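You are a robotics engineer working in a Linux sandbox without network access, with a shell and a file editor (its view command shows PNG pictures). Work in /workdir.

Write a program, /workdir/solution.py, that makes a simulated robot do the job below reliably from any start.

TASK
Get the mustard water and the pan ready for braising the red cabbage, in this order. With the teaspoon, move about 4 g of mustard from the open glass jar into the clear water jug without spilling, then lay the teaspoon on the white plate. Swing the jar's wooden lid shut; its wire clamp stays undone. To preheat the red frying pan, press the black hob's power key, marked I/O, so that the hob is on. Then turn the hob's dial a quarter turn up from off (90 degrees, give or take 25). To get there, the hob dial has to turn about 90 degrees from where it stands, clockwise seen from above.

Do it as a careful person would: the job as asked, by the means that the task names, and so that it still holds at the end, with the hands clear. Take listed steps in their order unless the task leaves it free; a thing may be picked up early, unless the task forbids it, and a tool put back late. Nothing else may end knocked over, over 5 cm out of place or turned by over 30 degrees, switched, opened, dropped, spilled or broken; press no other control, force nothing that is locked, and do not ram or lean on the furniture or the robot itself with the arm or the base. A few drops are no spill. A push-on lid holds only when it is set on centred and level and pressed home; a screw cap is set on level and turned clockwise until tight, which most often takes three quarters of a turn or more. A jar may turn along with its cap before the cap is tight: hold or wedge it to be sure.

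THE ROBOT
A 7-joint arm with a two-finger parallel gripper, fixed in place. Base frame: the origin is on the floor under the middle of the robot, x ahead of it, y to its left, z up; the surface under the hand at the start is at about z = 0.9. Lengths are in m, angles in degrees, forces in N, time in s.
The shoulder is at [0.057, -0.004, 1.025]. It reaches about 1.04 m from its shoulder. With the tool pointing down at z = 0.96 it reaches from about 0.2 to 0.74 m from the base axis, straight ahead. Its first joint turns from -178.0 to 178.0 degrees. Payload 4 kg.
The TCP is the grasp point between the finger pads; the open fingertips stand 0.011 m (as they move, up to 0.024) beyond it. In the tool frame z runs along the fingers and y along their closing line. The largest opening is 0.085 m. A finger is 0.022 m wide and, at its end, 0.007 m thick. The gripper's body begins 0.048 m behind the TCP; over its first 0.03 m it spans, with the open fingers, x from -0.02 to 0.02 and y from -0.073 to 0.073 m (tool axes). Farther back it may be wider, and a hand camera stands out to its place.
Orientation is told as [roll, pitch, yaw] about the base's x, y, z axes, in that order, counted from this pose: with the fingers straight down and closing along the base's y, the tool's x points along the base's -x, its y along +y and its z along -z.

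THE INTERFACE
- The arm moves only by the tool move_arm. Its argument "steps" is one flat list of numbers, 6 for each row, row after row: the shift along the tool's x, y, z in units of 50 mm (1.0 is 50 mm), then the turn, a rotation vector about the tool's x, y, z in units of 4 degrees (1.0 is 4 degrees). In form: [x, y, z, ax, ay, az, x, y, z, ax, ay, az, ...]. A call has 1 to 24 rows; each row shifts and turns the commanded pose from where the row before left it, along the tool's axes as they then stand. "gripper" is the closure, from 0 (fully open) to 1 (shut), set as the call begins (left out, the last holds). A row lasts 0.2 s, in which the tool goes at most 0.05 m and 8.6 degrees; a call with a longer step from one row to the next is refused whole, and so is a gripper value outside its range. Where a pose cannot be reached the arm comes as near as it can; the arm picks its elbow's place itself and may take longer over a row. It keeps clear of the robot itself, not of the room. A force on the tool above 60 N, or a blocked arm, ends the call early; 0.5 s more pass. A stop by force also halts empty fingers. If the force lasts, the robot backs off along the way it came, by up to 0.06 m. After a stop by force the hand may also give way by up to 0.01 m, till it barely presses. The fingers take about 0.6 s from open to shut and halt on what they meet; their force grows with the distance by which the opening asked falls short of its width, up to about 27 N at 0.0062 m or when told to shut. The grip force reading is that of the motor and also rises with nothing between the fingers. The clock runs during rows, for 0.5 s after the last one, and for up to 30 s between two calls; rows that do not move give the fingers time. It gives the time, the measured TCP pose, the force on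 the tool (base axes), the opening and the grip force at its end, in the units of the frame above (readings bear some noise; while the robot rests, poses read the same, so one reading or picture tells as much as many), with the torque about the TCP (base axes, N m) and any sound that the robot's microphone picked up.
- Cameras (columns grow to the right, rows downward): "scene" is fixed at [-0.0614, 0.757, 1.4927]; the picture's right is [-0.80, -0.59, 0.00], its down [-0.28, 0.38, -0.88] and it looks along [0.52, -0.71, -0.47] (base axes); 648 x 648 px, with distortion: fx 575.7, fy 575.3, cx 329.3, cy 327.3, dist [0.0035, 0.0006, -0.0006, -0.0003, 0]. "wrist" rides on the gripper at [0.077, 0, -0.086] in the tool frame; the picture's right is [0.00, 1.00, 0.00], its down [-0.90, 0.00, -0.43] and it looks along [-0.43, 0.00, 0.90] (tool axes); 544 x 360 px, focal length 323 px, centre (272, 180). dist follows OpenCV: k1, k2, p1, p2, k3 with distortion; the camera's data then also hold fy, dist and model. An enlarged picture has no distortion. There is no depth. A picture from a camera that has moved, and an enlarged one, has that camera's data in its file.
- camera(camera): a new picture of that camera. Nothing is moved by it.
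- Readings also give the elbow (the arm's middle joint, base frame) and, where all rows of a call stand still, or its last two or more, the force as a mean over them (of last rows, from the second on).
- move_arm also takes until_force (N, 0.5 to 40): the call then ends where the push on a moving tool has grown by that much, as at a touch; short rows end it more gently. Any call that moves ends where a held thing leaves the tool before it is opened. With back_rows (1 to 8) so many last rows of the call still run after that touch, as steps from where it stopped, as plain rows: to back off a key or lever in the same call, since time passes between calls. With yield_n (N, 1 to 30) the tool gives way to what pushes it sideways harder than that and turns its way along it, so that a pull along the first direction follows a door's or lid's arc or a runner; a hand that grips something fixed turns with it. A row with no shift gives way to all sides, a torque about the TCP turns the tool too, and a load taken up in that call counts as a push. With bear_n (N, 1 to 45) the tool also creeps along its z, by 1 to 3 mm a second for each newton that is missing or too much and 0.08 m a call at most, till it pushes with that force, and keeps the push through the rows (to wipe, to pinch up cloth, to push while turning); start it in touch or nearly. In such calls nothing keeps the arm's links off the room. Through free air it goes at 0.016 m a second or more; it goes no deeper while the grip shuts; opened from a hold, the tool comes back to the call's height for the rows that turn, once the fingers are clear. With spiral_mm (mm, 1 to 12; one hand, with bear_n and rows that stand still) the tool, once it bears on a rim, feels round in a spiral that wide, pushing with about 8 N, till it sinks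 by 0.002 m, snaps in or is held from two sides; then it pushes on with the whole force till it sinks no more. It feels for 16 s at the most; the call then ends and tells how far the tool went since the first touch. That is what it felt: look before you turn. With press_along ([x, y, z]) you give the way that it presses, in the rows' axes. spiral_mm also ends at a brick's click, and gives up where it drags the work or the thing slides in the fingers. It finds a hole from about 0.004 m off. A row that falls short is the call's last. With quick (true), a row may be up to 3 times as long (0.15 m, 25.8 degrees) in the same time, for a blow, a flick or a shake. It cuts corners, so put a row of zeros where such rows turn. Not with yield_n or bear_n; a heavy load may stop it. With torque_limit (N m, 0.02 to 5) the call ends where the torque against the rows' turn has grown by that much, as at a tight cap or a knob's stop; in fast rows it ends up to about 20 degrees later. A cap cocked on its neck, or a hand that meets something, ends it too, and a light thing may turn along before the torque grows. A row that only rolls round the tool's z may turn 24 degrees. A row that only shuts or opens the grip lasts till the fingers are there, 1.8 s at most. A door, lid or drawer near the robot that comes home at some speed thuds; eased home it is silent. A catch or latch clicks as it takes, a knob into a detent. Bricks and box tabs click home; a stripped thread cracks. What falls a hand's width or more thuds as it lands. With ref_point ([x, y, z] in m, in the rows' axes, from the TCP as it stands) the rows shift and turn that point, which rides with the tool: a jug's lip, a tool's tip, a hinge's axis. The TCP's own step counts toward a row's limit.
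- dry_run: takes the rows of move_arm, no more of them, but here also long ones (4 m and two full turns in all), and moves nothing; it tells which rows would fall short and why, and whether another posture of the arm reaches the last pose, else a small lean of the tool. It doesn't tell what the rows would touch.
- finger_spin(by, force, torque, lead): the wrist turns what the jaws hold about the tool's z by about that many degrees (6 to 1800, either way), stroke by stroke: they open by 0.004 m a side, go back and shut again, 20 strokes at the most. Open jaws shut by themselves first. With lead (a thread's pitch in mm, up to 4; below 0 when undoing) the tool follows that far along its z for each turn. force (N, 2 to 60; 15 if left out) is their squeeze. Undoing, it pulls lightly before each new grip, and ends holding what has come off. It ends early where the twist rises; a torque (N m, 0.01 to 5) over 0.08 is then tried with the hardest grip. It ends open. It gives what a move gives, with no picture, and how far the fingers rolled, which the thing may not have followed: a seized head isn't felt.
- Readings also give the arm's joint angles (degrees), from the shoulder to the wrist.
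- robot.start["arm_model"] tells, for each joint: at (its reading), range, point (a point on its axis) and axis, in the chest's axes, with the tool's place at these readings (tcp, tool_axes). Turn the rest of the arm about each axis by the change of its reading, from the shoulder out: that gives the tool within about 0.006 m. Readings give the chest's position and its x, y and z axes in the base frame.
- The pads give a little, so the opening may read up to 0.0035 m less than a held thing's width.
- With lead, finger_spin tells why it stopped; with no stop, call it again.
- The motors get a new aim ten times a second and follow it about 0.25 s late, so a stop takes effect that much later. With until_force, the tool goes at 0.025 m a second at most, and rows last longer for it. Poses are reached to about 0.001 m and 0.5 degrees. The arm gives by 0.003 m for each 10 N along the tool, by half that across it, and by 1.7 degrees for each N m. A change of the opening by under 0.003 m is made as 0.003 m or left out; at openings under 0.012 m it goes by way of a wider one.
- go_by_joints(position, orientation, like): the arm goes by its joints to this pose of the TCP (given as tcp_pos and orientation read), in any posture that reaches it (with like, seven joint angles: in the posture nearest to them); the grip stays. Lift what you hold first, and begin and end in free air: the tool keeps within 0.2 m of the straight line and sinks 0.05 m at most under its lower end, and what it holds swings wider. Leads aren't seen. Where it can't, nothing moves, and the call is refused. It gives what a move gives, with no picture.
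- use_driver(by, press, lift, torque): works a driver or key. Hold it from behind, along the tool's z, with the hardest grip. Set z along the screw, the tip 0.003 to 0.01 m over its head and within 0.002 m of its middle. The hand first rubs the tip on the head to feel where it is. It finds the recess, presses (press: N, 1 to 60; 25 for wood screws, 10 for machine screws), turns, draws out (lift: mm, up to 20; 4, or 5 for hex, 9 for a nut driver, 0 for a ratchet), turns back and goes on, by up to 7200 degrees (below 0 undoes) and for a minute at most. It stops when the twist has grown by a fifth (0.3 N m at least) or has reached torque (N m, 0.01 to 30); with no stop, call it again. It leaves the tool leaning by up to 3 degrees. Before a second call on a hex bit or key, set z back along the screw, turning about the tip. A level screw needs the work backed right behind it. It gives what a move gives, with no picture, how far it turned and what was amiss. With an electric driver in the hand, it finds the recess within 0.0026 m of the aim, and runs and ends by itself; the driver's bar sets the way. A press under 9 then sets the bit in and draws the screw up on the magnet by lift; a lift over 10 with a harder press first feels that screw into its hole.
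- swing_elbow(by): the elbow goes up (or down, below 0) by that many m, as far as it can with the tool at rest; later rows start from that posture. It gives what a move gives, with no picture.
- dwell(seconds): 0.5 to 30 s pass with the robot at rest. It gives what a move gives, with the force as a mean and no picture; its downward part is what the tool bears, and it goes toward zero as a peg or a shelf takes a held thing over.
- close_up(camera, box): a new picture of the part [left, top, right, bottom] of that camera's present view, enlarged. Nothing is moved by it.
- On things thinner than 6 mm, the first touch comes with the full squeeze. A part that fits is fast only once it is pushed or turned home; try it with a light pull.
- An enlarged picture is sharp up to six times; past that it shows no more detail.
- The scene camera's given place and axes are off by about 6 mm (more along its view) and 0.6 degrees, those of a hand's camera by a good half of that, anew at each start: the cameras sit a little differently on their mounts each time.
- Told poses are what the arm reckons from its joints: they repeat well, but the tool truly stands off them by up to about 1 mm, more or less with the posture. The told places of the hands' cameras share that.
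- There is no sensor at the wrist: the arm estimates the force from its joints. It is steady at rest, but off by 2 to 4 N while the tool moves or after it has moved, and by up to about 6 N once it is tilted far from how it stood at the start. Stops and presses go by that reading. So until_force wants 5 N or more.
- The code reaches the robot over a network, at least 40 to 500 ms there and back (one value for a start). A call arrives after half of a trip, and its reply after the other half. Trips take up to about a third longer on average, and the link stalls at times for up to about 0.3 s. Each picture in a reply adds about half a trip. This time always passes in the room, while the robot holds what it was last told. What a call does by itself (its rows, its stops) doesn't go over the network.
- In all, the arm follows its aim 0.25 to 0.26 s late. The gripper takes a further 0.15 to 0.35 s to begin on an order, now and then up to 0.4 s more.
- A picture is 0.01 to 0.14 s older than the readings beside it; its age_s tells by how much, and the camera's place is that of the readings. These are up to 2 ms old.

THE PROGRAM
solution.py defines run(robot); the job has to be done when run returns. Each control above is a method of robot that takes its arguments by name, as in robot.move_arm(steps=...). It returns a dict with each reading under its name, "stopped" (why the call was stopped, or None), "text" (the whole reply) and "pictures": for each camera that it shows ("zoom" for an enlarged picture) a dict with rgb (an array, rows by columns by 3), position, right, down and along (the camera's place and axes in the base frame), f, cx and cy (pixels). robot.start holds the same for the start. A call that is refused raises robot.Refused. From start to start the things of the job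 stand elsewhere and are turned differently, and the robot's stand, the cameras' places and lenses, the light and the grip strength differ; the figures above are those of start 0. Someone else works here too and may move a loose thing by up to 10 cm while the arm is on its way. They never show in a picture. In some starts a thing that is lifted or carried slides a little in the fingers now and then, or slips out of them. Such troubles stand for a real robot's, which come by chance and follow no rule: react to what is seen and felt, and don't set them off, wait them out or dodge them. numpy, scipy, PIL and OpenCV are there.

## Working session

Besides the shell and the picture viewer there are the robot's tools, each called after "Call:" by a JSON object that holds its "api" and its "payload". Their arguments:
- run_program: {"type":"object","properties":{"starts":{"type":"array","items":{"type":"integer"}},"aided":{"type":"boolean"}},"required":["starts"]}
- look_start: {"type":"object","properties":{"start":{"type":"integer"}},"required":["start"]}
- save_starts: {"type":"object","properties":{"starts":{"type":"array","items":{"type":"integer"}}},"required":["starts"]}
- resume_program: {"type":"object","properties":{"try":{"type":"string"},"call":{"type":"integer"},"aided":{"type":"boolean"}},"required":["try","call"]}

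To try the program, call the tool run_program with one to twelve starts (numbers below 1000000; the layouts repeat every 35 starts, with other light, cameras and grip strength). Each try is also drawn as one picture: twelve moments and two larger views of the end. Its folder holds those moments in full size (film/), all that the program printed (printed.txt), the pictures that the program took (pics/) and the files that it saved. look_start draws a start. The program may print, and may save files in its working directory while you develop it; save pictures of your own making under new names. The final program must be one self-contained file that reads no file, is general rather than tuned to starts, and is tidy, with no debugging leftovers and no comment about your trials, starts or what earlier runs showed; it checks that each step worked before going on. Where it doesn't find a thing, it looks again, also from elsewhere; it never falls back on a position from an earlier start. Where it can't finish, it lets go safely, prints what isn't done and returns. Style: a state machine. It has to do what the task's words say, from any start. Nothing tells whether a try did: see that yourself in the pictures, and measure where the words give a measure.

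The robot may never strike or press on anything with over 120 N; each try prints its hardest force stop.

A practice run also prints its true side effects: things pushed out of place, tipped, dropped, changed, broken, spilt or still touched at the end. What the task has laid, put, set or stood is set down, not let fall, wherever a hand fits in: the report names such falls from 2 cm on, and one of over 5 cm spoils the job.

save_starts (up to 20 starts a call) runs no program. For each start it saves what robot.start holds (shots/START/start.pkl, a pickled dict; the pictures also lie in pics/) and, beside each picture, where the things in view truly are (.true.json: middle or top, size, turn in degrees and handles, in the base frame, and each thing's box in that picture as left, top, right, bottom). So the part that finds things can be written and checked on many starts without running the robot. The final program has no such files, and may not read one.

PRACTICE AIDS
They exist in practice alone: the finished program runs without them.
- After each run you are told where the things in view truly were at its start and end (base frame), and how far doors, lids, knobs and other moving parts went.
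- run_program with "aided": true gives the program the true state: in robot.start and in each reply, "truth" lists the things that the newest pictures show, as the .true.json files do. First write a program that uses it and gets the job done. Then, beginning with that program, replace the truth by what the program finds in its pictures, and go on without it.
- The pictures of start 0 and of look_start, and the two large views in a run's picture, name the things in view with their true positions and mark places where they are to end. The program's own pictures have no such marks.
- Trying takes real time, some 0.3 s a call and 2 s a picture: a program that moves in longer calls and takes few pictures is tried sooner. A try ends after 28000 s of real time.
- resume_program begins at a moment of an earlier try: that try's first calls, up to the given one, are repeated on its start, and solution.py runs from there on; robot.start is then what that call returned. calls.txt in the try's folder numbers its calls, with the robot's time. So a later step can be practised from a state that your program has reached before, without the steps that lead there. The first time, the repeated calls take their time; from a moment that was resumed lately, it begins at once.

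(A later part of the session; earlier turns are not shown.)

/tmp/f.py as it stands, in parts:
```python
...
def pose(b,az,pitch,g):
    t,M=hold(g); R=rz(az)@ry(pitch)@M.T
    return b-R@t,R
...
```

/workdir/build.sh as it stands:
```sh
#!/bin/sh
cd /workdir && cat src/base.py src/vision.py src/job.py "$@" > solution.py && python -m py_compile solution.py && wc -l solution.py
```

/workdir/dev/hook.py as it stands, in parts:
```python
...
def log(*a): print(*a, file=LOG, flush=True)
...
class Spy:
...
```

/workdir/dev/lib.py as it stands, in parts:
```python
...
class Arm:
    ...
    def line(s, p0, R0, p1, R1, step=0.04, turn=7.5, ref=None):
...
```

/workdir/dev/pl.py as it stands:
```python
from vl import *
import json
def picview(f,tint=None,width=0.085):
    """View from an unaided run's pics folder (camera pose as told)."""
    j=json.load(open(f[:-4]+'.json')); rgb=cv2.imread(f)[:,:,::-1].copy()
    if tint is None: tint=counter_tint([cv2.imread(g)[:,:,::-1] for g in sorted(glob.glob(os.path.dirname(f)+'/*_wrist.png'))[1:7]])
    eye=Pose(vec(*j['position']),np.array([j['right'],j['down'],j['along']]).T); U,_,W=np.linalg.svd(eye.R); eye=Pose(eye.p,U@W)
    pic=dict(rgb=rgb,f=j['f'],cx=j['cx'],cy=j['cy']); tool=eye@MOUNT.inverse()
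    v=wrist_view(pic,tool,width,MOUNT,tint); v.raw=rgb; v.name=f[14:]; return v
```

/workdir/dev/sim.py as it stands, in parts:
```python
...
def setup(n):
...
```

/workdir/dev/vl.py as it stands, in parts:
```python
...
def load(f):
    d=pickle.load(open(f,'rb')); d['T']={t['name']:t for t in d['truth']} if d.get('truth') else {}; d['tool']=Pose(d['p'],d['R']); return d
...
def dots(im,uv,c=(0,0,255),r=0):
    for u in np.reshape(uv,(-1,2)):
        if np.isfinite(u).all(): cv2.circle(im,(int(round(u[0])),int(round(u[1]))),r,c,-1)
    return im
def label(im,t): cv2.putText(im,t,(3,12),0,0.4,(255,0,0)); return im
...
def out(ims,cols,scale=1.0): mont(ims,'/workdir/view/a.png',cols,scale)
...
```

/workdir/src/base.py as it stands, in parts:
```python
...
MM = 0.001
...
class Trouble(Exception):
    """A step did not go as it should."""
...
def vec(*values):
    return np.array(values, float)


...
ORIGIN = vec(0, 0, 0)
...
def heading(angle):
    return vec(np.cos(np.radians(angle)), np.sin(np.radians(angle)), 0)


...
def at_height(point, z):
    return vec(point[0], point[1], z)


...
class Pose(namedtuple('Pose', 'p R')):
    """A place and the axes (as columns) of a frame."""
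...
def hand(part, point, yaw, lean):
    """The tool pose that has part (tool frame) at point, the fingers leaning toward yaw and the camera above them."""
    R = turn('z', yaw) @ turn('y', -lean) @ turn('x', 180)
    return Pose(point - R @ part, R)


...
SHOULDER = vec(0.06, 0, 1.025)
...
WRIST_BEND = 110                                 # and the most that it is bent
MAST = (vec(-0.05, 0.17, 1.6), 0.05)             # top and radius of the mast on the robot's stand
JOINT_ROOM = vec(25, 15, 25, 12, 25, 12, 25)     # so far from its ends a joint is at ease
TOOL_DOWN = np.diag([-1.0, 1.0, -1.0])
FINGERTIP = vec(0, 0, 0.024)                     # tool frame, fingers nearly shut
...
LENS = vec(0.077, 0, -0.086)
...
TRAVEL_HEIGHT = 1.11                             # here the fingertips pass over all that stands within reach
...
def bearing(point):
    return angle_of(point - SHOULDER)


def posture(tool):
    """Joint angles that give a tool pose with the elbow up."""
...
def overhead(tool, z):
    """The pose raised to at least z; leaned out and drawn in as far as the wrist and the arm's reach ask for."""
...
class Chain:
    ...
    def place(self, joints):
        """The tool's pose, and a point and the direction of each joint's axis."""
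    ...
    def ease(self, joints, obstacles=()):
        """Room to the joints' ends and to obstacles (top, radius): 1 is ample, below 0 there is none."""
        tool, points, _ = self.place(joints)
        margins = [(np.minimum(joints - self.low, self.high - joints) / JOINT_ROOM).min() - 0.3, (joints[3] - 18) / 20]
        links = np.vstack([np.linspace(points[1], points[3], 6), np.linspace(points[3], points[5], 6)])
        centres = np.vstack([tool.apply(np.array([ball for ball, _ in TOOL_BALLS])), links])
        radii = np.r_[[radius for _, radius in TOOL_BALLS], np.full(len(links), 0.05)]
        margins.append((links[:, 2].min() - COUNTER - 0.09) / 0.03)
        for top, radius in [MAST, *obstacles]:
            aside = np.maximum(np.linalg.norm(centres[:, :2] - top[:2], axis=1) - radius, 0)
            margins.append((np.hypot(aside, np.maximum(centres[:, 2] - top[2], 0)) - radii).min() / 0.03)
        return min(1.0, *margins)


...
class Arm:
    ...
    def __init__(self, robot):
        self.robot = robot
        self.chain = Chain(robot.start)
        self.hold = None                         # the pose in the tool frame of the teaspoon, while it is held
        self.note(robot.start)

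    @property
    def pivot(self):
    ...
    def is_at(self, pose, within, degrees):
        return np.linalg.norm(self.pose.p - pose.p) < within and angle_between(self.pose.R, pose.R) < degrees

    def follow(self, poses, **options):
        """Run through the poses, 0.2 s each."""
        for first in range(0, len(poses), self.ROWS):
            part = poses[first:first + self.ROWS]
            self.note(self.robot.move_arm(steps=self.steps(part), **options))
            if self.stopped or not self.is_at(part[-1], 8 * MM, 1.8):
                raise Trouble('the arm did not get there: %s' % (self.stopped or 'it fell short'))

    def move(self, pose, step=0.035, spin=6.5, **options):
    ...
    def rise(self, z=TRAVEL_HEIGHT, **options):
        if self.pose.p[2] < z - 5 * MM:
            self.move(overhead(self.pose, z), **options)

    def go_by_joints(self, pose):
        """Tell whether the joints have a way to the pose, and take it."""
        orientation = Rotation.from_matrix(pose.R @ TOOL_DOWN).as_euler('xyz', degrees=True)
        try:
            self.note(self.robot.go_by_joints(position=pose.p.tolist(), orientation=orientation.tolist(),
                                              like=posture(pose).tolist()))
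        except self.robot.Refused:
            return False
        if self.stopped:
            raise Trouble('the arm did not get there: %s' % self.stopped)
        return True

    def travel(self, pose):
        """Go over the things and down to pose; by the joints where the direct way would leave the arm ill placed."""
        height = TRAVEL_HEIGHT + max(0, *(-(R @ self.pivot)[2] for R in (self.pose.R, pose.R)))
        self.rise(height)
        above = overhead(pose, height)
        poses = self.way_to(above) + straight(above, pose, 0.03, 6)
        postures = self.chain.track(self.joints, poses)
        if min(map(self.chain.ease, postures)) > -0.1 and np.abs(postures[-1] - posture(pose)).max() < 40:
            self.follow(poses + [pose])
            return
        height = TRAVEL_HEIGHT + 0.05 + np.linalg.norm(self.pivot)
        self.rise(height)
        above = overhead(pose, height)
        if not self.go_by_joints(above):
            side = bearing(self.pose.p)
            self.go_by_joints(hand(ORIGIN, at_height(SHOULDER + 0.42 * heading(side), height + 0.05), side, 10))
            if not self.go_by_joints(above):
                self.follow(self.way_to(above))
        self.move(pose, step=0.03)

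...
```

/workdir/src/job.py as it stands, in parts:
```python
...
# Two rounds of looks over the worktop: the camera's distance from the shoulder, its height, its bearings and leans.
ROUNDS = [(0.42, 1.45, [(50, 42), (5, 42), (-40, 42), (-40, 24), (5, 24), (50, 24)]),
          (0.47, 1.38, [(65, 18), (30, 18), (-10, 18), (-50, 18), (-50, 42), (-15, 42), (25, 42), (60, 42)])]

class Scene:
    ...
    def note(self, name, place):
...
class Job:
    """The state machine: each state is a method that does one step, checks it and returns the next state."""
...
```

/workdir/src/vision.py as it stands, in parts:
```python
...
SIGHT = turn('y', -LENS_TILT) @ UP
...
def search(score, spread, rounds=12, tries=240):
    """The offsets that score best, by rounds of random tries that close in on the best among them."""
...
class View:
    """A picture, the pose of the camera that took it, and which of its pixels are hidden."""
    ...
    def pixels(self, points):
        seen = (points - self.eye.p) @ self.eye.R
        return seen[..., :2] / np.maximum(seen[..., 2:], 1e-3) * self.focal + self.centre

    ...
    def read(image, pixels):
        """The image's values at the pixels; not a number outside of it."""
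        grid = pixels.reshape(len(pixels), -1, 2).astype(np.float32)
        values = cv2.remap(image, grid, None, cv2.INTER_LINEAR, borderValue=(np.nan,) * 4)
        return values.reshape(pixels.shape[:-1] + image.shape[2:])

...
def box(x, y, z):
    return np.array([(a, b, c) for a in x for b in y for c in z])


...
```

```bash
cd /workdir && awk '/STATE pour/{f=1} f' runs/041_start61/log.txt | cut -c1-330 | head -70
```

```text
STATE pour t 105.4
    move t 110.2 [0.3596, 0.0401, 1.1147] q [1, 7, -17, 88, 11, 96, 41] w 0.0071 F [-0.7, -0.9, -1.5]  
    dwel t 113.8 [0.3596, 0.0401, 1.1146] q [1, 7, -17, 88, 11, 96, 41] w 0.0071 F [-1.0, -1.1, -1.5]  
  pic 21_pour 0.08
  fit_held_spoon 0.59 [0.3618 0.0459 1.0351] 62.4 err [ 0.1 -0.3 -0.7] -0.6 hold [26.4  0.2 75.3] pitch 74.5 corner -63.2 (0.6s)
  mustard_in_bowl 0.0
    move t 117.0 [0.3397, 0.0007, 1.1719] q [-17, -7, 4, 93, -19, 94, 81] w 0.0071 F [1.8, -0.5, -1.7]  
STATE lay_spoon t 117.0
    move t 119.7 [0.3361, -0.2739, 1.1685] q [-45, 19, 24, 67, -27, 111, 121] w 0.0071 F [0.3, 0.9, -0.5]  
  pic 22_lay_spoon 0.08
  fit_held_spoon 0.70 [ 0.363  -0.2254  1.1105] 60.3 err [-0.   1.  -0.7] 0.3 hold [26.1  0.2 75.9] pitch 35.1 corner -63.5 (0.6s)
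  pic 23_lay_spoon 
  spot_plate 1.08 [ 0.36  -0.222  0.92 ] 0.0 err [-2.  2.] 0.0  (0.0s)
    move t 123.6 [0.3446, -0.2493, 0.9762] q [-63, 41, 15, 91, -44, 101, 150] w 0.0071 F [1.5, 0.1, -0.5]  
  pic 24_lay_spoon 0.08
  fit_held_spoon 0.62 [ 0.3835 -0.1812  0.9612] 59.8 err [0.7 0.6 2. ] -0.2 hold [26.1  0.2 75.5] pitch -0.5 corner -63.2 (0.6s)
  pic 25_lay_spoon 
  spot_plate 0.72 [ 0.363 -0.222  0.92 ] 0.0 err [1. 2.] 0.0  (0.0s)
    move t 126.1 [0.3483, -0.2493, 0.9437] q [-62, 43, 14, 93, -44, 97, 153] w 0.0071 F [-0.1, -1.1, -0.3]  
    move t 128.3 [0.3478, -0.2496, 0.9301] q [-63, 45, 14, 93, -44, 96, 154] w 0.0071 F [-0.1, 0.5, 1.4] stopped in row 8: the force on the tool changed by as much as was asked; the commanded pose now lies on the row's line, as far along as the tool got 
    move t 129.3 [0.3478, -0.2497, 0.9311] q [-63, 45, 14, 93, -44, 96, 154] w 0.0071 F [0.1, 0.8, 0.0]  
    move t 131.3 [0.3478, -0.2497, 0.9311] q [-63, 45, 14, 93, -44, 96, 154] w 0.026 F [0.1, 0.7, 0.3]  
    move t 132.7 [0.3476, -0.2496, 0.9616] q [-63, 42, 13, 92, -43, 99, 151] w 0.026 F [-1.4, -1.3, -2.2]  
    move t 134.5 [0.3476, -0.2496, 1.1099] q [-66, 29, 10, 82, -45, 111, 137] w 0.0852 F [0.9, -0.5, -2.9]  
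STATE check_plate t 134.5
    move t 135.7 [0.3479, -0.2492, 1.1596] q [-68, 23, 9, 82, -48, 111, 142] w 0.0852 F [-0.3, -0.3, -1.8]  
    go_b t 143.7 [0.3366, -0.2028, 1.1596] q [-33, -14, 2, 103, 0, 65, 0] w 0.0852 F [0.5, 0.4, -1.9]  
    move t 144.5 [0.3367, -0.2027, 1.1499] q [-33, -14, 1, 104, 1, 64, -1] w 0.0852 F [-1.0, 0.0, 0.3]  ["out of reach, approached as far as the arm can: row 1 (row 1: the arm would meet the robot's body; short by 0.01 m and 0.0 degrees)"]
TROUBLE check_plate Trouble('the arm did not get there: it fell short')
STATE recover t 144.5
    move t 146.1 [0.3367, -0.2026, 1.1501] q [-33, -14, 1, 104, 1, 64, -1] w 0.0852 F [-0.9, -0.1, 0.3]  
    move t 147.7 [0.3367, -0.2026, 1.1501] q [-33, -14, 1, 104, 1, 64, -1] w 0.0852 F [-0.8, -0.1, 0.4]  
STATE check_plate t 147.7
    move t 148.5 [0.3368, -0.2027, 1.1452] q [-33, -14, 1, 105, 1, 63, -1] w 0.0852 F [0.5, -0.3, 1.2]  ["out of reach, approached as far as the arm can: row 1 (row 1: the arm would meet the robot's body; short by 0.007 m and 0.0 degrees)"]
  pic 26_check_plate 
  spot_plate 0.90 [ 0.363 -0.225  0.92 ] 0.0 err [ 1. -1.] 0.0  (0.0s)
  pic 27_check_plate 0.18
  rest level 0.57 along 0.13 tilt 5
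  fit_spoon 0.57 [ 0.387  -0.1831  0.916 ] 59.0 err [ 1.3 -0.3] -1.0  (0.8s)
STATE shut_lid t 148.5
    move t 150.4 [0.3369, -0.2027, 1.1455] q [-33, -14, 1, 105, 1, 63, -1] w 0.0852 F [0.5, -0.4, 1.3]  ["out of reach, approached as far as the arm can: row 1 (row 1: the arm would meet the robot's body; short by 0.025 m and 3.0 degrees)"]
TROUBLE shut_lid Trouble('the arm did not get there: it fell short')
STATE recover t 150.4
    move t 152.0 [0.3369, -0.2027, 1.1455] q [-33, -14, 1, 105, 1, 63, -1] w 0.0852 F [0.5, -0.4, 1.2]  
    move t 153.6 [0.3368, -0.2027, 1.1455] q [-33, -14, 1, 105, 1, 63, -1] w 0.0852 F [0.6, -0.4, 1.3]  
STATE shut_lid t 153.6
    move t 154.4 [0.3369, -0.2027, 1.1455] q [-33, -14, 1, 105, 1, 63, -1] w 0.0852 F [0.6, -0.3, 1.3]  ["out of reach, approached as far as the arm can: row 1 (row 1: the arm would meet the robot's body; short by 0.025 m and 3.0 degrees)"]
TROUBLE shut_lid Trouble('the arm did not get there: it fell short')
STATE recover t 154.4
    move t 156.0 [0.3368, -0.2027, 1.1455] q [-33, -14, 1, 105, 1, 63, -1] w 0.0852 F [0.6, -0.4, 1.2]  
    move t 157.6 [0.3368, -0.2027, 1.1455] q [-33, -14, 1, 105, 1, 63, -1] w 0.0852 F [0.6, -0.3, 1.2]  
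STATE shut_lid t 157.6
    move t 158.4 [0.3369, -0.2027, 1.1455] q [-33, -14, 1, 105, 1, 63, -1] w 0.0852 F [0.6, -0.3, 1.2]  ["out of reach, approached as far as the arm can: row 1 (row 1: the arm would meet the robot's body; short by 0.025 m and 3.0 degrees)"]
TROUBLE shut_lid Trouble('the arm did not get there: it fell short')
STATE recover t 158.4
    move t 160.1 [0.3369, -0.2027, 1.1455] q [-33, -14, 1, 105, 1, 63, -1] w 0.0852 F [0.5, -0.4, 1.2]  
    move t 161.7 [0.3368, -0.2027, 1.1455] q [-33, -14, 1, 105, 1, 63, -1] w 0.0852 F [0.6, -0.3, 1.2]  
STATE shut_lid t 161.7
    move t 162.5 [0.3369, -0.2027, 1.1455] q [-33, -14, 1, 105, 1, 63, -1] w 0.0852 F [0.5, -0.3, 1.1]  ["out of reach, approached as far as the arm can: row 1 (row 1: the arm would meet the robot's body; short by 0.025 m and 3.0 degrees)"]
TROUBLE shut_lid Trouble('the arm did not get there: it fell short')
STATE recover t 162.5
    move t 164.1 [0.3369, -0.2027, 1.1455] q [-33, -14, 1, 105, 1, 63, -1] w 0.0852 F [0.5, -0.3, 1.3]  
    move t 165.7 [0.3368, -0.2027, 1.1455] q [-33, -14, 1, 105, 1, 63, -1] w 0.0852 F [0.6, -0.2, 1.2]  
STATE shut_lid t 165.7
    move t 166.5 [0.3368, -0.2027, 1.1455] q [-33, -14, 1, 105, 1, 63, -1] w 0.0852 F [0.5, -0.3, 1.2]  ["out of reach, approached as far as the arm can: row 1 (row 1: the arm would meet the robot's body; short by 0.025 m and 3.0 degrees)"]
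TROUBLE shut_lid Trouble('the arm did not get there: it fell short')
STATE recover t 166.5
    move t 168.1 [0.3369, -0.2027, 1.1455] q [-33, -14, 1, 105, 1, 63, -1] w 0.0852 F [0.5, -0.2, 1.2]  
    move t 169.7 [0.3368, -0.2027, 1.1455] q [-33, -14, 1, 105, 1, 63, -1] w 0.0852 F [0.5, -0.3, 1.2]  
STATE shut_lid t 169.7
```

```bash
cd /workdir && python dev/summ.py 041 | grep -v REFUSED | cut -c1-260 | head -60
```

```text
041_start26 LTR!TUTFTRSCPYyJjhKhDh 4.3 0.0 d-6 d90 corner -63..-59 joints 8
    s:spoon 0.41/89 s:jar 0.66/2 s:jug 0.69/4 s:plate 0.67/4 s:panel 0.79/1 f:jug 0.75/2 f:jar 0.43/1 open 0.65/1 f:spoon 0.34/90 f:held 0.47/2 f:shut 0.61/1 f:panel 0.56/1
      TROUBLE reach_jar Trouble('the arm did not get there: stopped in row 10: the held thing left the tool; the commanded pose is now the measure
041_start27 LTUTRSCPYyJjhKhDh 3.8 0.0 d-6 d90 corner -64..-62 joints 8
    s:spoon 0.48/9 s:jar 0.67/3 s:jug 0.52/1 s:plate 0.71/2 s:panel 0.80/1 f:jug 0.76/1 f:jar 0.44/1 open 0.67/1 f:spoon 0.43/1 f:held 0.51/2 f:shut 0.65/2 f:panel 0.65/0
041_start61 LTRSCPYy!yJ!J!J!J!J!J!J!J!J!J!J!J!X! 4.3 0.0 corner -64..-62 joints 5
    s:spoon 0.44/6 s:jar 0.78/1 s:jug 0.68/2 s:plate 0.72/2 s:panel 0.87/1 f:jug 0.73/1 f:jar 0.44/1 open 0.66/1 f:spoon 0.41/1 f:held 0.45/2
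      TROUBLE check_plate Trouble('the arm did not get there: it fell short')
      TROUBLE shut_lid Trouble('the arm did not get there: it fell short')
      TROUBLE shut_lid Trouble('the arm did not get there: it fell short')
      TROUBLE shut_lid Trouble('the arm did not get there: it fell short')
      TROUBLE shut_lid Trouble('the arm did not get there: it fell short')
      TROUBLE shut_lid Trouble('the arm did not get there: it fell short')
      TROUBLE shut_lid Trouble('the arm did not get there: it fell short')
      TROUBLE shut_lid Trouble('the arm did not get there: it fell short')
      TROUBLE shut_lid Trouble('the arm did not get there: it fell short')
      TROUBLE shut_lid Trouble('the arm did not get there: it fell short')
      TROUBLE shut_lid Trouble('the arm did not get there: it fell short')
      TROUBLE shut_lid Trouble('the arm did not get there: it fell short')
      TROUBLE shut_lid Trouble('the arm did not get there: it fell short')
041_start97 LTUTRSCPYyJjhKhDh 3.9 0.0 d-6 d90 corner -63..-62 joints 6
    s:spoon 0.48/11 s:jar 0.75/2 s:jug 0.44/2 s:plate 0.73/2 s:panel 0.72/1 f:jug 0.72/1 f:jar 0.40/1 open 0.72/1 f:spoon 0.44/1 f:held 0.51/2 f:shut 0.65/2 f:panel 0.62/1
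```

View /workdir/runs/041_start61/film.png

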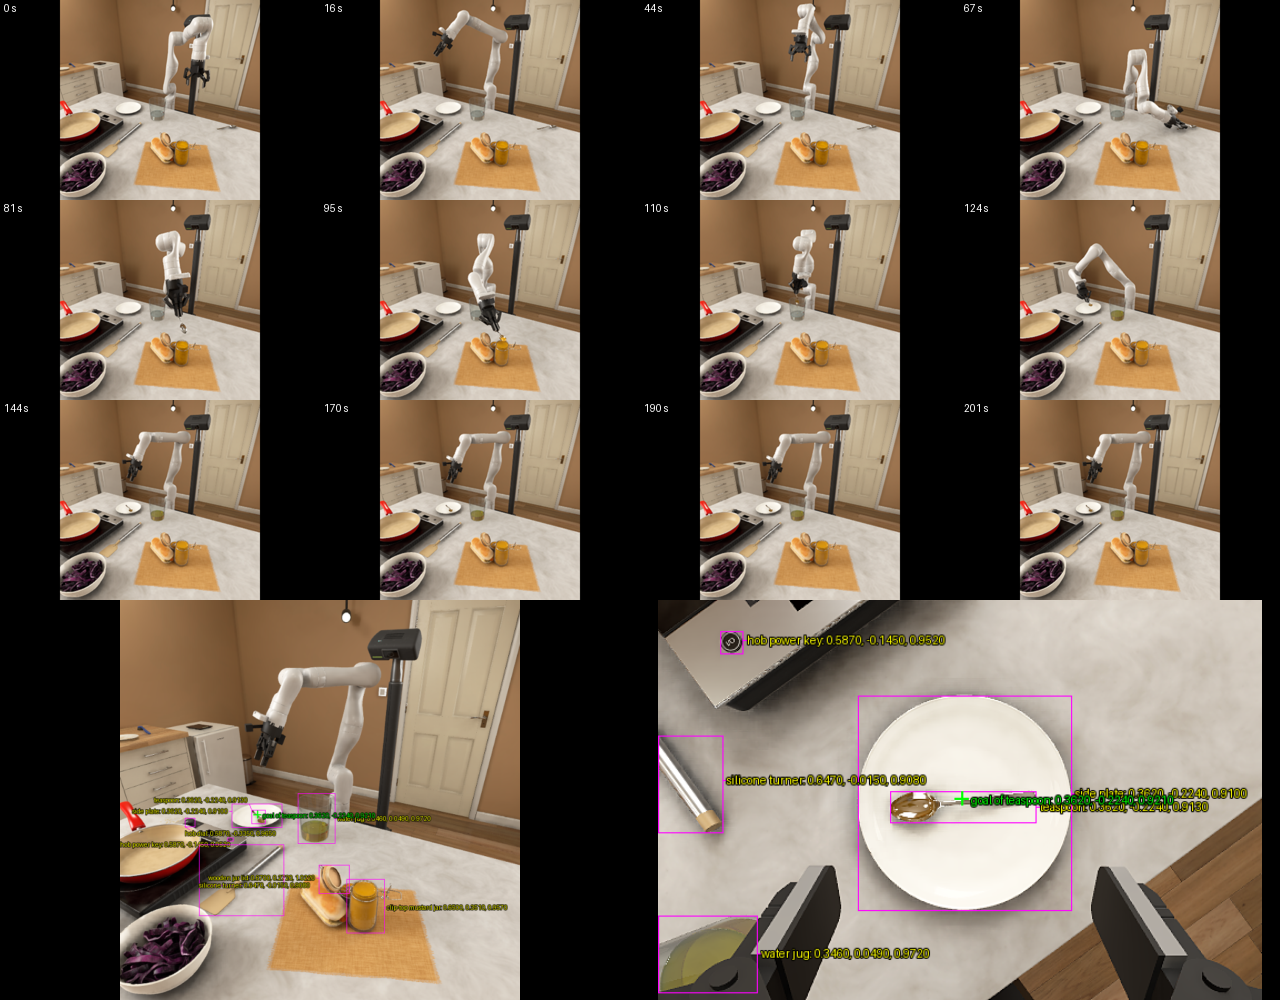

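```bash
cd /workdir && grep -h "robot's body\|own body\|itself" runs/*/log.txt | grep -v 041_start61 | sed 's/w 0.*F [^]]*]//' | cut -c1-250 | awk '!s[$5$6$7]++' | head -20; grep -c "robot's body" runs/*/log.txt | grep -v ":0"; grep -h REFUSED runs/0[34]*/log.txt | cut -c1-250 | sort | uniq -c | sort -rn | head
```

```text
    move t 144.5 [0.3367, -0.2027, 1.1499] q [-33, -14, 1, 104, 1, 64, -1]   ["out of reach, approached as far as the arm can: row 1 (row 1: the arm would meet the robot's body; short by 0.01 m and 0.0 degrees)"]
    move t 148.5 [0.3368, -0.2027, 1.1452] q [-33, -14, 1, 105, 1, 63, -1]   ["out of reach, approached as far as the arm can: row 1 (row 1: the arm would meet the robot's body; short by 0.007 m and 0.0 degrees)"]
    move t 150.4 [0.3369, -0.2027, 1.1455] q [-33, -14, 1, 105, 1, 63, -1]   ["out of reach, approached as far as the arm can: row 1 (row 1: the arm would meet the robot's body; short by 0.025 m and 3.0 degrees)"]
runs/041_start61/log.txt:14
     25   REFUSED go_by_joints it found no way there; nothing moved
```

```bash
cd /workdir/dev && cat > t92.py <<'EOF'
from pl import *
s=pickle.load(open('/workdir/shots/0/start.pkl','rb')); print(list(s)); print(s['text'][:1200])
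ims=[]
for r in sorted(glob.glob('/workdir/runs/0[34]*'))[-40:]:
    f=glob.glob(r+'/film/*'); 
    if not f: continue
    im=cv2.imread(sorted(f)[0]); ims.append(label(cv2.resize(im,(200,200),interpolation=cv2.INTER_AREA),r[14:]))
print(len(ims),sorted(f)); out(ims,8,0.9)
EOF
python t92.py
```

```text
['stopped', 'text', 't', 'tcp_pos', 'orientation', 'force', 'ft_torque', 'width', 'grasp_force', 'joint angles', 'elbow', 'chest position', 'chest axes', 'pictures', 'arm_model']
t: 0.0
tcp_pos: [0.3796, -0.2593, 1.1988]
orientation: [0.0, 0.0, 0.0]
force: [0.0, 0.0, 0.0]
ft_torque: [0.0, 0.0, 0.0]
width: 0.0853
grasp_force: 0.0
joint angles: [-33.6, 14.5, 8.3, 61.5, -2.1, 104.1, -138.9]
elbow: [0.1459, -0.0641, 1.4319]
chest position: [-0.0001, -0.0, 1.0247]
chest axes: [[1.0, -0.0002, 0.0], [0.0002, 1.0, 0.0], [0.0, 0.0, 1.0]]
38 ['/workdir/runs/041_start97/film/00_0s.png', '/workdir/runs/041_start97/film/01_20s.png', '/workdir/runs/041_start97/film/02_49s.png', '/workdir/runs/041_start97/film/03_67s.png', '/workdir/runs/041_start97/film/04_84s.png', '/workdir/runs/041_start97/film/05_101s.png', '/workdir/runs/041_start97/film/06_118s.png', '/workdir/runs/041_start97/film/07_141s.png', '/workdir/runs/041_start97/film/08_168s.png', '/workdir/runs/041_start97/film/09_200s.png', '/workdir/runs/041_start97/film/10_242s.png', '/workdir/runs/041_start97/film/11_283s.png']
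```

View /workdir/view/a.png

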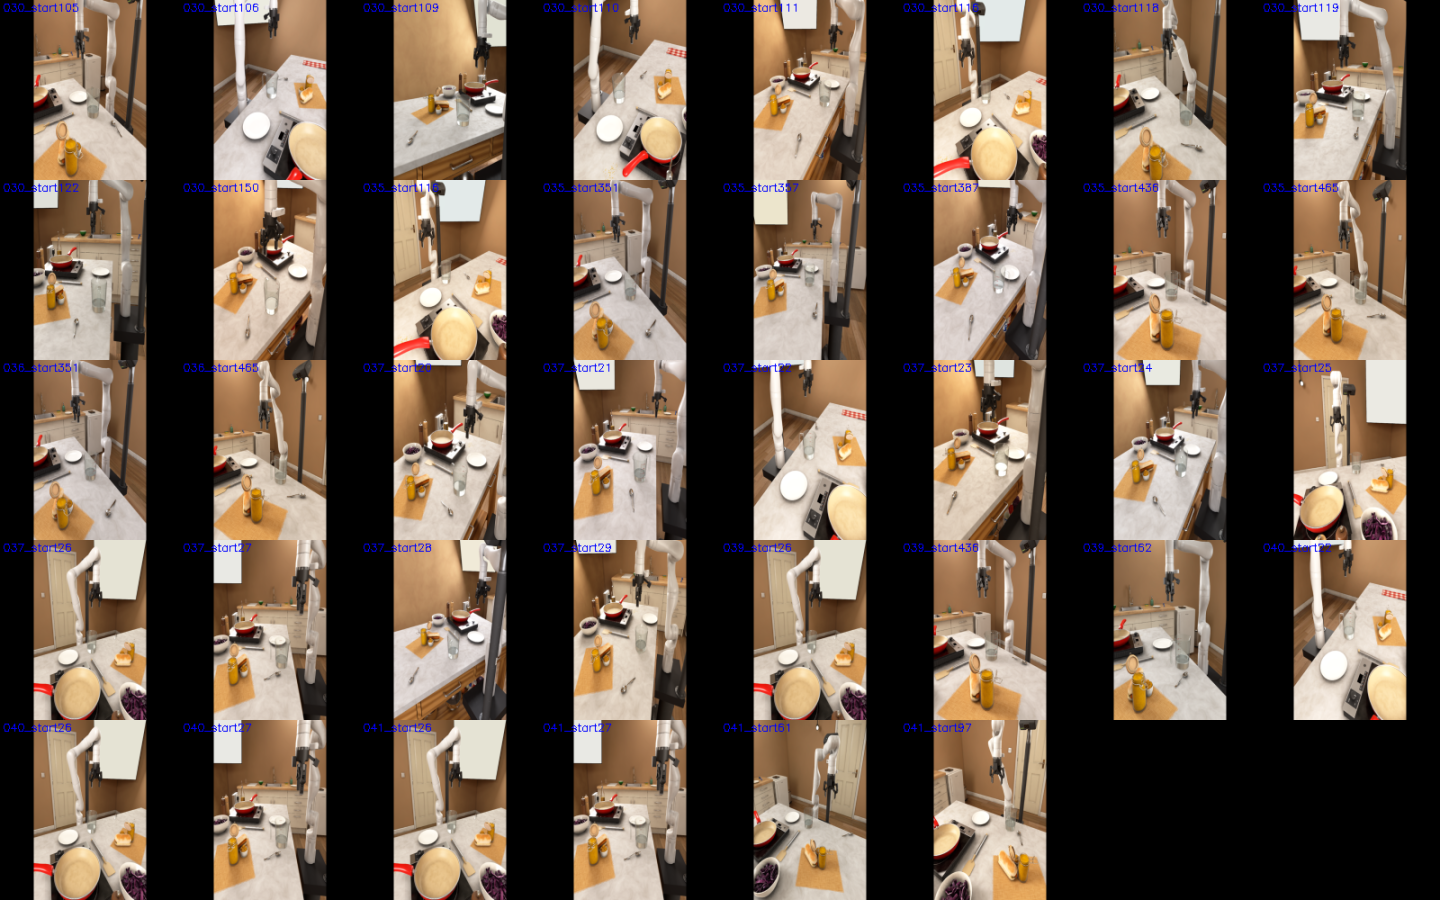

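```bash
cd /workdir/dev && cat > t93.py <<'EOF'
from pl import *
ims=[]
B=box(*eval(sys.argv[1]))
for r in ['041_start61','037_start25','035_start465','035_start116','035_start436','041_start97']:
    f='/workdir/runs/%s/pics/000_scene'%r
    j=json.load(open(f+'.json')); im=cv2.imread(f+'.png')
    eye=Pose(vec(*j['position']),np.array([j['right'],j['down'],j['along']]).T); v=View(im,eye,j.get('f') or j['fx'],vec(j['cx'],j['cy']))
    big=cv2.resize(im,None,fx=3,fy=3,interpolation=cv2.INTER_CUBIC); P=v.pixels(B)*3+1
    for a in range(8):
        for b in range(a):
            if bin(a^b).count('1')==1: cv2.line(big,tuple(P[a].astype(int)),tuple(P[b].astype(int)),(0,255,0),1)
    dots(big,v.pixels(np.linspace((-0.05,0.17,1.0),(-0.05,0.17,1.6),31))*3+1,(0,0,255),2)
    c=P.mean(0).astype(int); big=cv2.copyMakeBorder(big,400,400,400,400,0); ims.append(label(np.ascontiguousarray(big[c[1]+200:c[1]+600,c[0]+200:c[0]+600]),r)); print(r,j['position'])
out(ims,3,1)
EOF
python t93.py "(-0.1,0.0),(0.08,0.26),(1.48,1.56)"
```

```text
041_start61 [1.1635, 0.5145, 1.4793]
037_start25 [1.2764, -0.1566, 1.3465]
035_start465 [0.9078, 0.7881, 1.2824]
035_start116 [1.111, -0.565, 1.3927]
035_start436 [0.938, 0.7173, 1.2536]
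041_start97 [1.2153, 0.3016, 1.4538]
```

View /workdir/view/a.png

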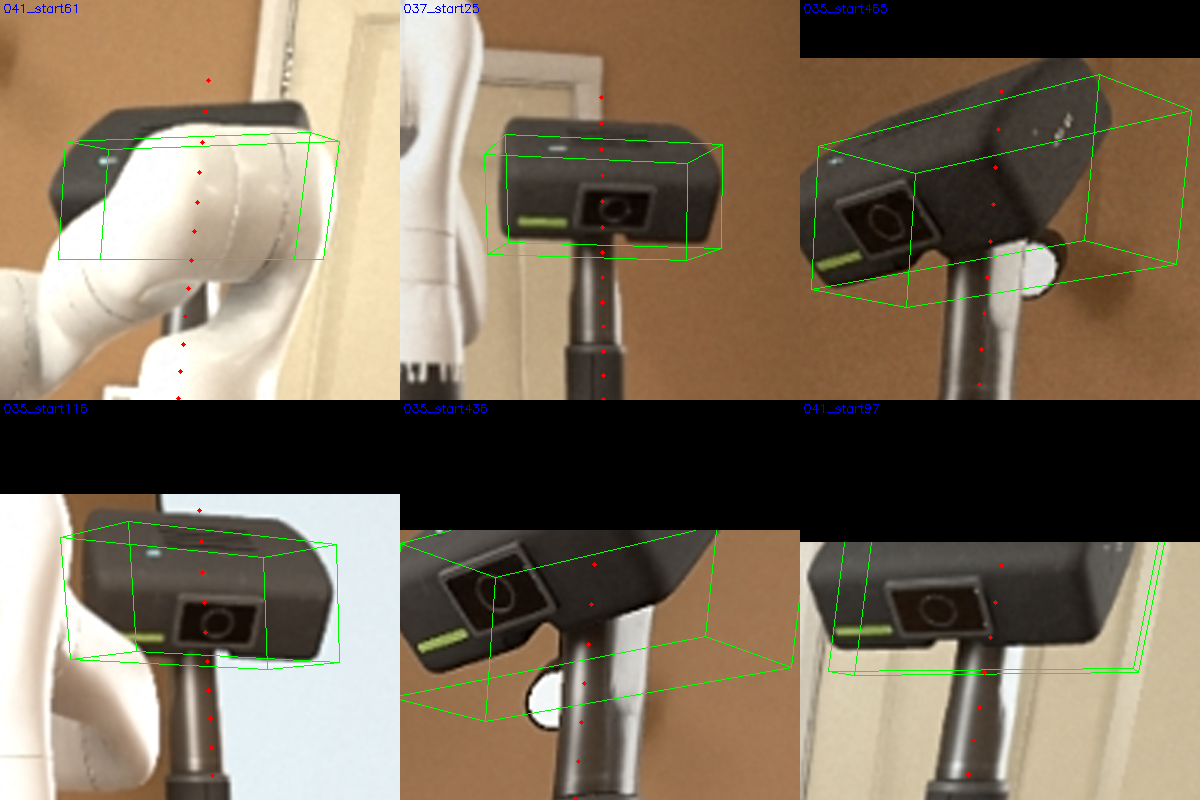

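```bash
cd /workdir/dev && cat > t94.py <<'EOF'
from sim import *
import re
job,_,_=setup(0); ch=job.arm.chain; H=np.array([(-0.04,0.12,1.52),(-0.04,0.21,1.52)])
def dist(q):
    tool,points,_=ch.place(np.array(q,float)); links=np.vstack([np.linspace(points[1], points[3], 6), np.linspace(points[3], points[5], 6)])
    return np.linalg.norm(links[:,None]-H,axis=-1).min(),points[3]
R=[]
for r in sorted(glob.glob('/workdir/runs/0[234]*/log.txt')):
    st=''
    for l in open(r):
        if l.startswith('STATE'): st=l.split()[1]
        m=re.search(r' q (\[.*?\])',l)
        if m: q=eval(m.group(1)); d,e=dist(q); R.append((round(d,3),r[14:-8],st,q,e.round(3).tolist()))
R.sort(); seen=set()
for x in R:
    k=(x[1],x[2]) if x[2]!='look_around' else (x[0],)
    if k in seen: continue
    seen.add(k); print(x)
    if len(seen)>22: break
for rad,z,looks in ROUNDS+[(0.45,)+ROUNDS[0][1:]]:
    print([round(dist(posture(hand(LENS, at_height(SHOULDER + rad * heading(side), z), side, lean)))[0],3) for side,lean in looks])
EOF
python t94.py | sed 's/np.float64//g'
```

```text
((0.111), '027_start9', 'check_plate', [-32, -16, 0, 108, 0, 62, 0], [-0.041, 0.057, 1.429])
((0.112), '041_start61', 'check_plate', [-33, -14, 1, 104, 1, 64, -1], [-0.028, 0.051, 1.433])
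((0.112), '041_start61', 'recover', [-33, -14, 1, 104, 1, 64, -1], [-0.028, 0.051, 1.433])
((0.112), '041_start61', 'shut_lid', [-33, -14, 1, 105, 1, 63, -1], [-0.028, 0.051, 1.433])
((0.112), '041_start97', 'check_plate', [-71, -12, -28, 103, -11, 61, 12], [0.025, 0.083, 1.436])
((0.115), '021_start1', 'check_plate', [-31, -13, 0, 102, 0, 65, 0], [-0.024, 0.044, 1.435])
((0.115), '027_start7', 'check_plate', [-34, -12, 2, 101, 0, 67, 0], [-0.015, 0.044, 1.436])
((0.115), '027_start8', 'check_plate', [-31, -13, 0, 101, 0, 71, 0], [-0.024, 0.044, 1.435])
((0.115), '028_start44', 'check_plate', [-31, -13, 0, 101, 0, 68, 0], [-0.024, 0.044, 1.435])
((0.115), '035_start436', 'check_plate', [-31, -13, 4, 101, 1, 67, -1], [-0.024, 0.044, 1.435])
((0.115), '039_start436', '', [-35, -12, 8, 98, 2, 80, -3], [-0.014, 0.045, 1.436])
((0.115), '041_start97', 'shut_lid', [-71, -11, -27, 99, -10, 65, 11], [0.027, 0.077, 1.437])
((0.116), '021_start0', 'check_plate', [-30, -13, 2, 101, 1, 70, -1], [-0.025, 0.043, 1.435])
((0.116), '024_start14', 'recover', [-33, -12, 1, 107, 0, 59, 0], [-0.016, 0.043, 1.436])
((0.116), '024_start14', 'take_spoon', [-33, -12, 1, 107, 0, 59, 0], [-0.016, 0.043, 1.436])
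((0.116), '027_start16', 'check_plate', [-30, -13, 5, 101, 2, 67, -2], [-0.024, 0.042, 1.435])
((0.116), '030_start105', 'check_plate', [-29, -14, 3, 101, 1, 70, -2], [-0.031, 0.045, 1.433])
((0.117), '027_start12', 'look_around', [-19, -19, 0, 76, 0, 98, 0], [-0.071, 0.04, 1.422])
((0.117), '039_start62', '', [-32, -12, 11, 104, 4, 65, -4], [-0.016, 0.041, 1.436])
((0.118), '022_start7', 'check_plate', [-31, -12, 4, 100, 1, 67, -1], [-0.017, 0.04, 1.436])
((0.118), '030_start122', 'check_plate', [-36, -11, 7, 100, 2, 67, -3], [-0.008, 0.042, 1.438])
((0.118), '040_start26', 'take_spoon', [-78, -12, -19, 99, -7, 71, 8], [0.036, 0.086, 1.436])
((0.119), '027_start17', 'check_plate', [-34, -11, 8, 100, 3, 67, -3], [-0.009, 0.04, 1.438])
[(0.16), (0.157), (0.118), (0.173), (0.177), (0.164)]
[(0.157), (0.189), (0.206), (0.21), (0.134), (0.147), (0.174), (0.161)]
[(0.164), (0.16), (0.136), (0.202), (0.194), (0.171)]
```

```bash
cd /workdir && python - <<'EOF'
s=open('src/base.py').read()
s=s.replace('''MAST = (vec(-0.05, 0.17, 1.6), 0.05)             # top and radius of the mast on the robot's stand
''','''MAST = (vec(-0.05, 0.17, 1.6), 0.05)             # top and radius of the mast on the robot's stand
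MAST_HEAD = [(vec(-0.04, y, 1.52), 0.075) for y in (0.12, 0.21)]    # balls that cover the box on top of it
''')
s=s.replace('''        return min(1.0, *margins)
''','''        margins += [(np.linalg.norm(centres - ball, axis=1) - radius - radii).min() / 0.03 for ball, radius in MAST_HEAD]
        return min(1.0, *margins)
''')
s=s.replace('''        self.note(robot.start)

''','''        self.hemmed_in = False                   # a move fell short, and the direct ways may be blocked
        self.note(robot.start)

''')
s=s.replace('''            if self.stopped or not self.is_at(part[-1], 8 * MM, 1.8):
                raise Trouble('the arm did not get there: %s' % (self.stopped or 'it fell short'))
''','''            if self.stopped:
                raise Trouble('the arm did not get there: %s' % self.stopped)
            if not self.is_at(part[-1], 8 * MM, 1.8):
                self.hemmed_in = True
                raise Trouble('the arm fell short')
''')
s=s.replace('''    def travel(self, pose):''','''    def unfold(self):
        """Go by the joints to a high pose from which the ways are open."""
        side, z = bearing(self.pose.p), TRAVEL_HEIGHT + 0.1 + np.linalg.norm(self.pivot)
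        self.go_by_joints(hand(ORIGIN, at_height(SHOULDER + 0.42 * heading(side), z), side, 10))
        self.hemmed_in = False

    def travel(self, pose):''')
s=s.replace('''        self.rise(height)
        above = overhead(pose, height)
        poses = self.way_to''','''        self.rise(height)
        if self.hemmed_in:
            self.unfold()
        above = overhead(pose, height)
        poses = self.way_to''')
s=s.replace('''            side = bearing(self.pose.p)
            self.go_by_joints(hand(ORIGIN, at_height(SHOULDER + 0.42 * heading(side), height + 0.05), side, 10))
''','''            self.unfold()
''')
open('src/base.py','w').write(s)
s=open('src/job.py').read()
s=s.replace("ROUNDS = [(0.42, 1.45, [(50, 42), (5, 42), (-40, 42), (-40, 24), (5, 24), (50, 24)]),","ROUNDS = [(0.44, 1.45, [(50, 40), (5, 40), (-40, 40), (-40, 23), (5, 23), (50, 23)]),")
s=s.replace("(-50, 42), (-15, 42), (25, 42), (60, 42)","(-50, 40), (-15, 40), (25, 40), (60, 40)")
open('src/job.py','w').write(s)
EOF
awk 'length>120' src/*.py; cd dev; python t94.py | tail -3 | sed 's/np.float64//g'; grep -n "" ../runs/041_start61/calls.txt | sed -n 68,80p | cut -c1-120
cat > x_stuck.py <<'EOF'

def run(robot):
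    job = Job(Spy(robot)); arm = job.arm
    log('start', arm.joints)
    goal = hand(LENS + 0.25 * SIGHT, vec(0.65, 0.35, 1.013), 30, 25)
    for k in range(3):
        try: arm.travel(goal); log('arrived'); break
        except Trouble as t: log('trouble', t)
    print(open('log.txt').read()[-1500:])
EOF
cd ..; ./build.sh dev/hook.py dev/x_stuck.py
```

```text
        margins += [(np.linalg.norm(centres - ball, axis=1) - radius - radii).min() / 0.03 for ball, radius in MAST_HEAD]
[(0.163), (0.159), (0.134), (0.197), (0.191), (0.17)]
[(0.157), (0.189), (0.206), (0.21), (0.138), (0.15), (0.174), (0.161)]
[(0.165), (0.162), (0.141), (0.206), (0.198), (0.173)]
68:68 135.7 s move_arm
69:69 143.7 s go_by_joints
70:70 144.5 s move_arm
71:71 146.1 s move_arm
72:72 147.7 s move_arm
73:73 148.5 s move_arm
74:74 148.6 s camera
75:75 148.8 s close_up
76:76 150.4 s move_arm
77:77 152.0 s move_arm
78:78 153.6 s move_arm
79:79 154.4 s move_arm
80:80 156.0 s move_arm
1625 solution.py
```

Call:
{"api": "resume_program", "payload": {"try": "041_start61", "call": 77, "aided": true}}

```text
start 61: the program ran to its end; ended at 158 s after 3 calls; force stops 0; side effects: none; picture: runs/042_start61/film.png
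truly, at the start (base frame, m): teaspoon middle [0.246, 0.509, 0.907], turned 129.0 degrees; clip-top mustard jar middle [0.65, 0.351, 0.957], turned -76.0 degrees; water jug middle [0.346, 0.049, 0.972], turned 167.0 degrees; side plate middle [0.362, -0.224, 0.91], turned 35.0 degrees; wooden jar lid middle [0.67, 0.272, 1.022], turned to 125.0 degrees (shut 0.0, open 125.0); hob power key middle [0.587, -0.145, 0.952], slid to -0.0 (shut 0.0, open 0.002); hob dial middle [0.587, -0.335, 0.965], turned to 0.0 degrees (shut 0.0, open 235.0); wire clamp lever middle [0.637, 0.401, 1.017], turned to 155.0 degrees (shut 0.0, open 155.0); wire clamp loop middle [0.634, 0.413, 1.006], turned to 235.0 degrees (shut 0.0, open 235.0); wire clamp bow middle [0.63, 0.427, 1.007], slid to -0.0 (shut 0.0, open 0.009); heap of mustard middle [0.595, 0.294, 0.927]; little mustard dish middle [0.595, 0.293, 0.918], turned -92.0 degrees; frankfurter sausage middle [0.65, 0.247, 0.927]; hot dog bun middle [0.656, 0.24, 0.931]; burlap cloth middle [0.664, 0.329, 0.901], its own corners [[0.467, 0.436, 0.901], [0.617, 0.109, 0.901], [0.862, 0.222, 0.901], [0.715, 0.55, 0.901]], 100% lying open
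truly, at the end (base frame, m): teaspoon middle [0.362, -0.224, 0.913], turned 60.0 degrees; clip-top mustard jar middle [0.65, 0.351, 0.957], turned -76.0 degrees; water jug middle [0.346, 0.049, 0.972], turned 167.0 degrees; side plate middle [0.362, -0.224, 0.91], turned 35.0 degrees; wooden jar lid middle [0.67, 0.272, 1.022], turned to 125.0 degrees (shut 0.0, open 125.0); hob power key middle [0.587, -0.145, 0.952], slid to -0.0 (shut 0.0, open 0.002); hob dial middle [0.587, -0.335, 0.965], turned to 0.0 degrees (shut 0.0, open 235.0); wire clamp lever middle [0.637, 0.401, 1.017], turned to 153.9 degrees (shut 0.0, open 155.0); wire clamp loop middle [0.634, 0.413, 1.006], turned to 235.0 degrees (shut 0.0, open 235.0); wire clamp bow middle [0.63, 0.427, 1.007], slid to -0.0 (shut 0.0, open 0.009); heap of mustard middle [0.595, 0.294, 0.927]; hot dog bun middle [0.656, 0.24, 0.931]; little mustard dish middle [0.595, 0.293, 0.918], turned -92.0 degrees; frankfurter sausage middle [0.65, 0.247, 0.927]; burlap cloth middle [0.664, 0.329, 0.901], its own corners [[0.467, 0.436, 0.901], [0.617, 0.109, 0.901], [0.862, 0.222, 0.901], [0.715, 0.55, 0.901]], 100% lying open; silicone turner middle [0.647, -0.015, 0.908], turned 180.0 degrees
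truly, parts that move: wooden jar lid turns from 0 (shut) to 125 (open) degrees: 125 at the start, 125 to 125 on the way, 125 at the end; hob power key slides from 0 (shut) to 2 (open) mm: -0 at the start, -0 to -0 on the way, -0 at the end; hob dial turns from 0 (shut) to 235 (open) degrees: 0 at the start, 0 to 0 on the way, 0 at the end; wire clamp lever turns from 0 (shut) to 155 (open) degrees: 155 at the start, 153.9 to 155 on the way, 153.9 at the end; wire clamp loop turns from 0 (shut) to 235 (open) degrees: 235 at the start, 235 to 235 on the way, 235 at the end; wire clamp bow slides from 0 (shut) to 9 (open) mm: -0 at the start, -0 to -0 on the way, -0 at the end
start [-33.6 -14.3   1.9 105.7   1.   63.3  -1.1]
    move t 153.0 [0.337, -0.2028, 1.1607] q [-33, -14, 2, 102, 1, 66, -1] w 0.0852 F [0.5, 0.6, -1.0]  
    go_b t 157.3 [0.6227, 0.3343, 1.1596] q [30, 30, 0, 50, 0, 74, -1] w 0.0852 F [1.6, -0.3, -1.0]  
    move t 158.3 [0.6232, 0.334, 1.1529] q [30, 30, 0, 50, 0, 73, -1] w 0.0852 F [0.2, 0.5, 0.9]  
arrived
```

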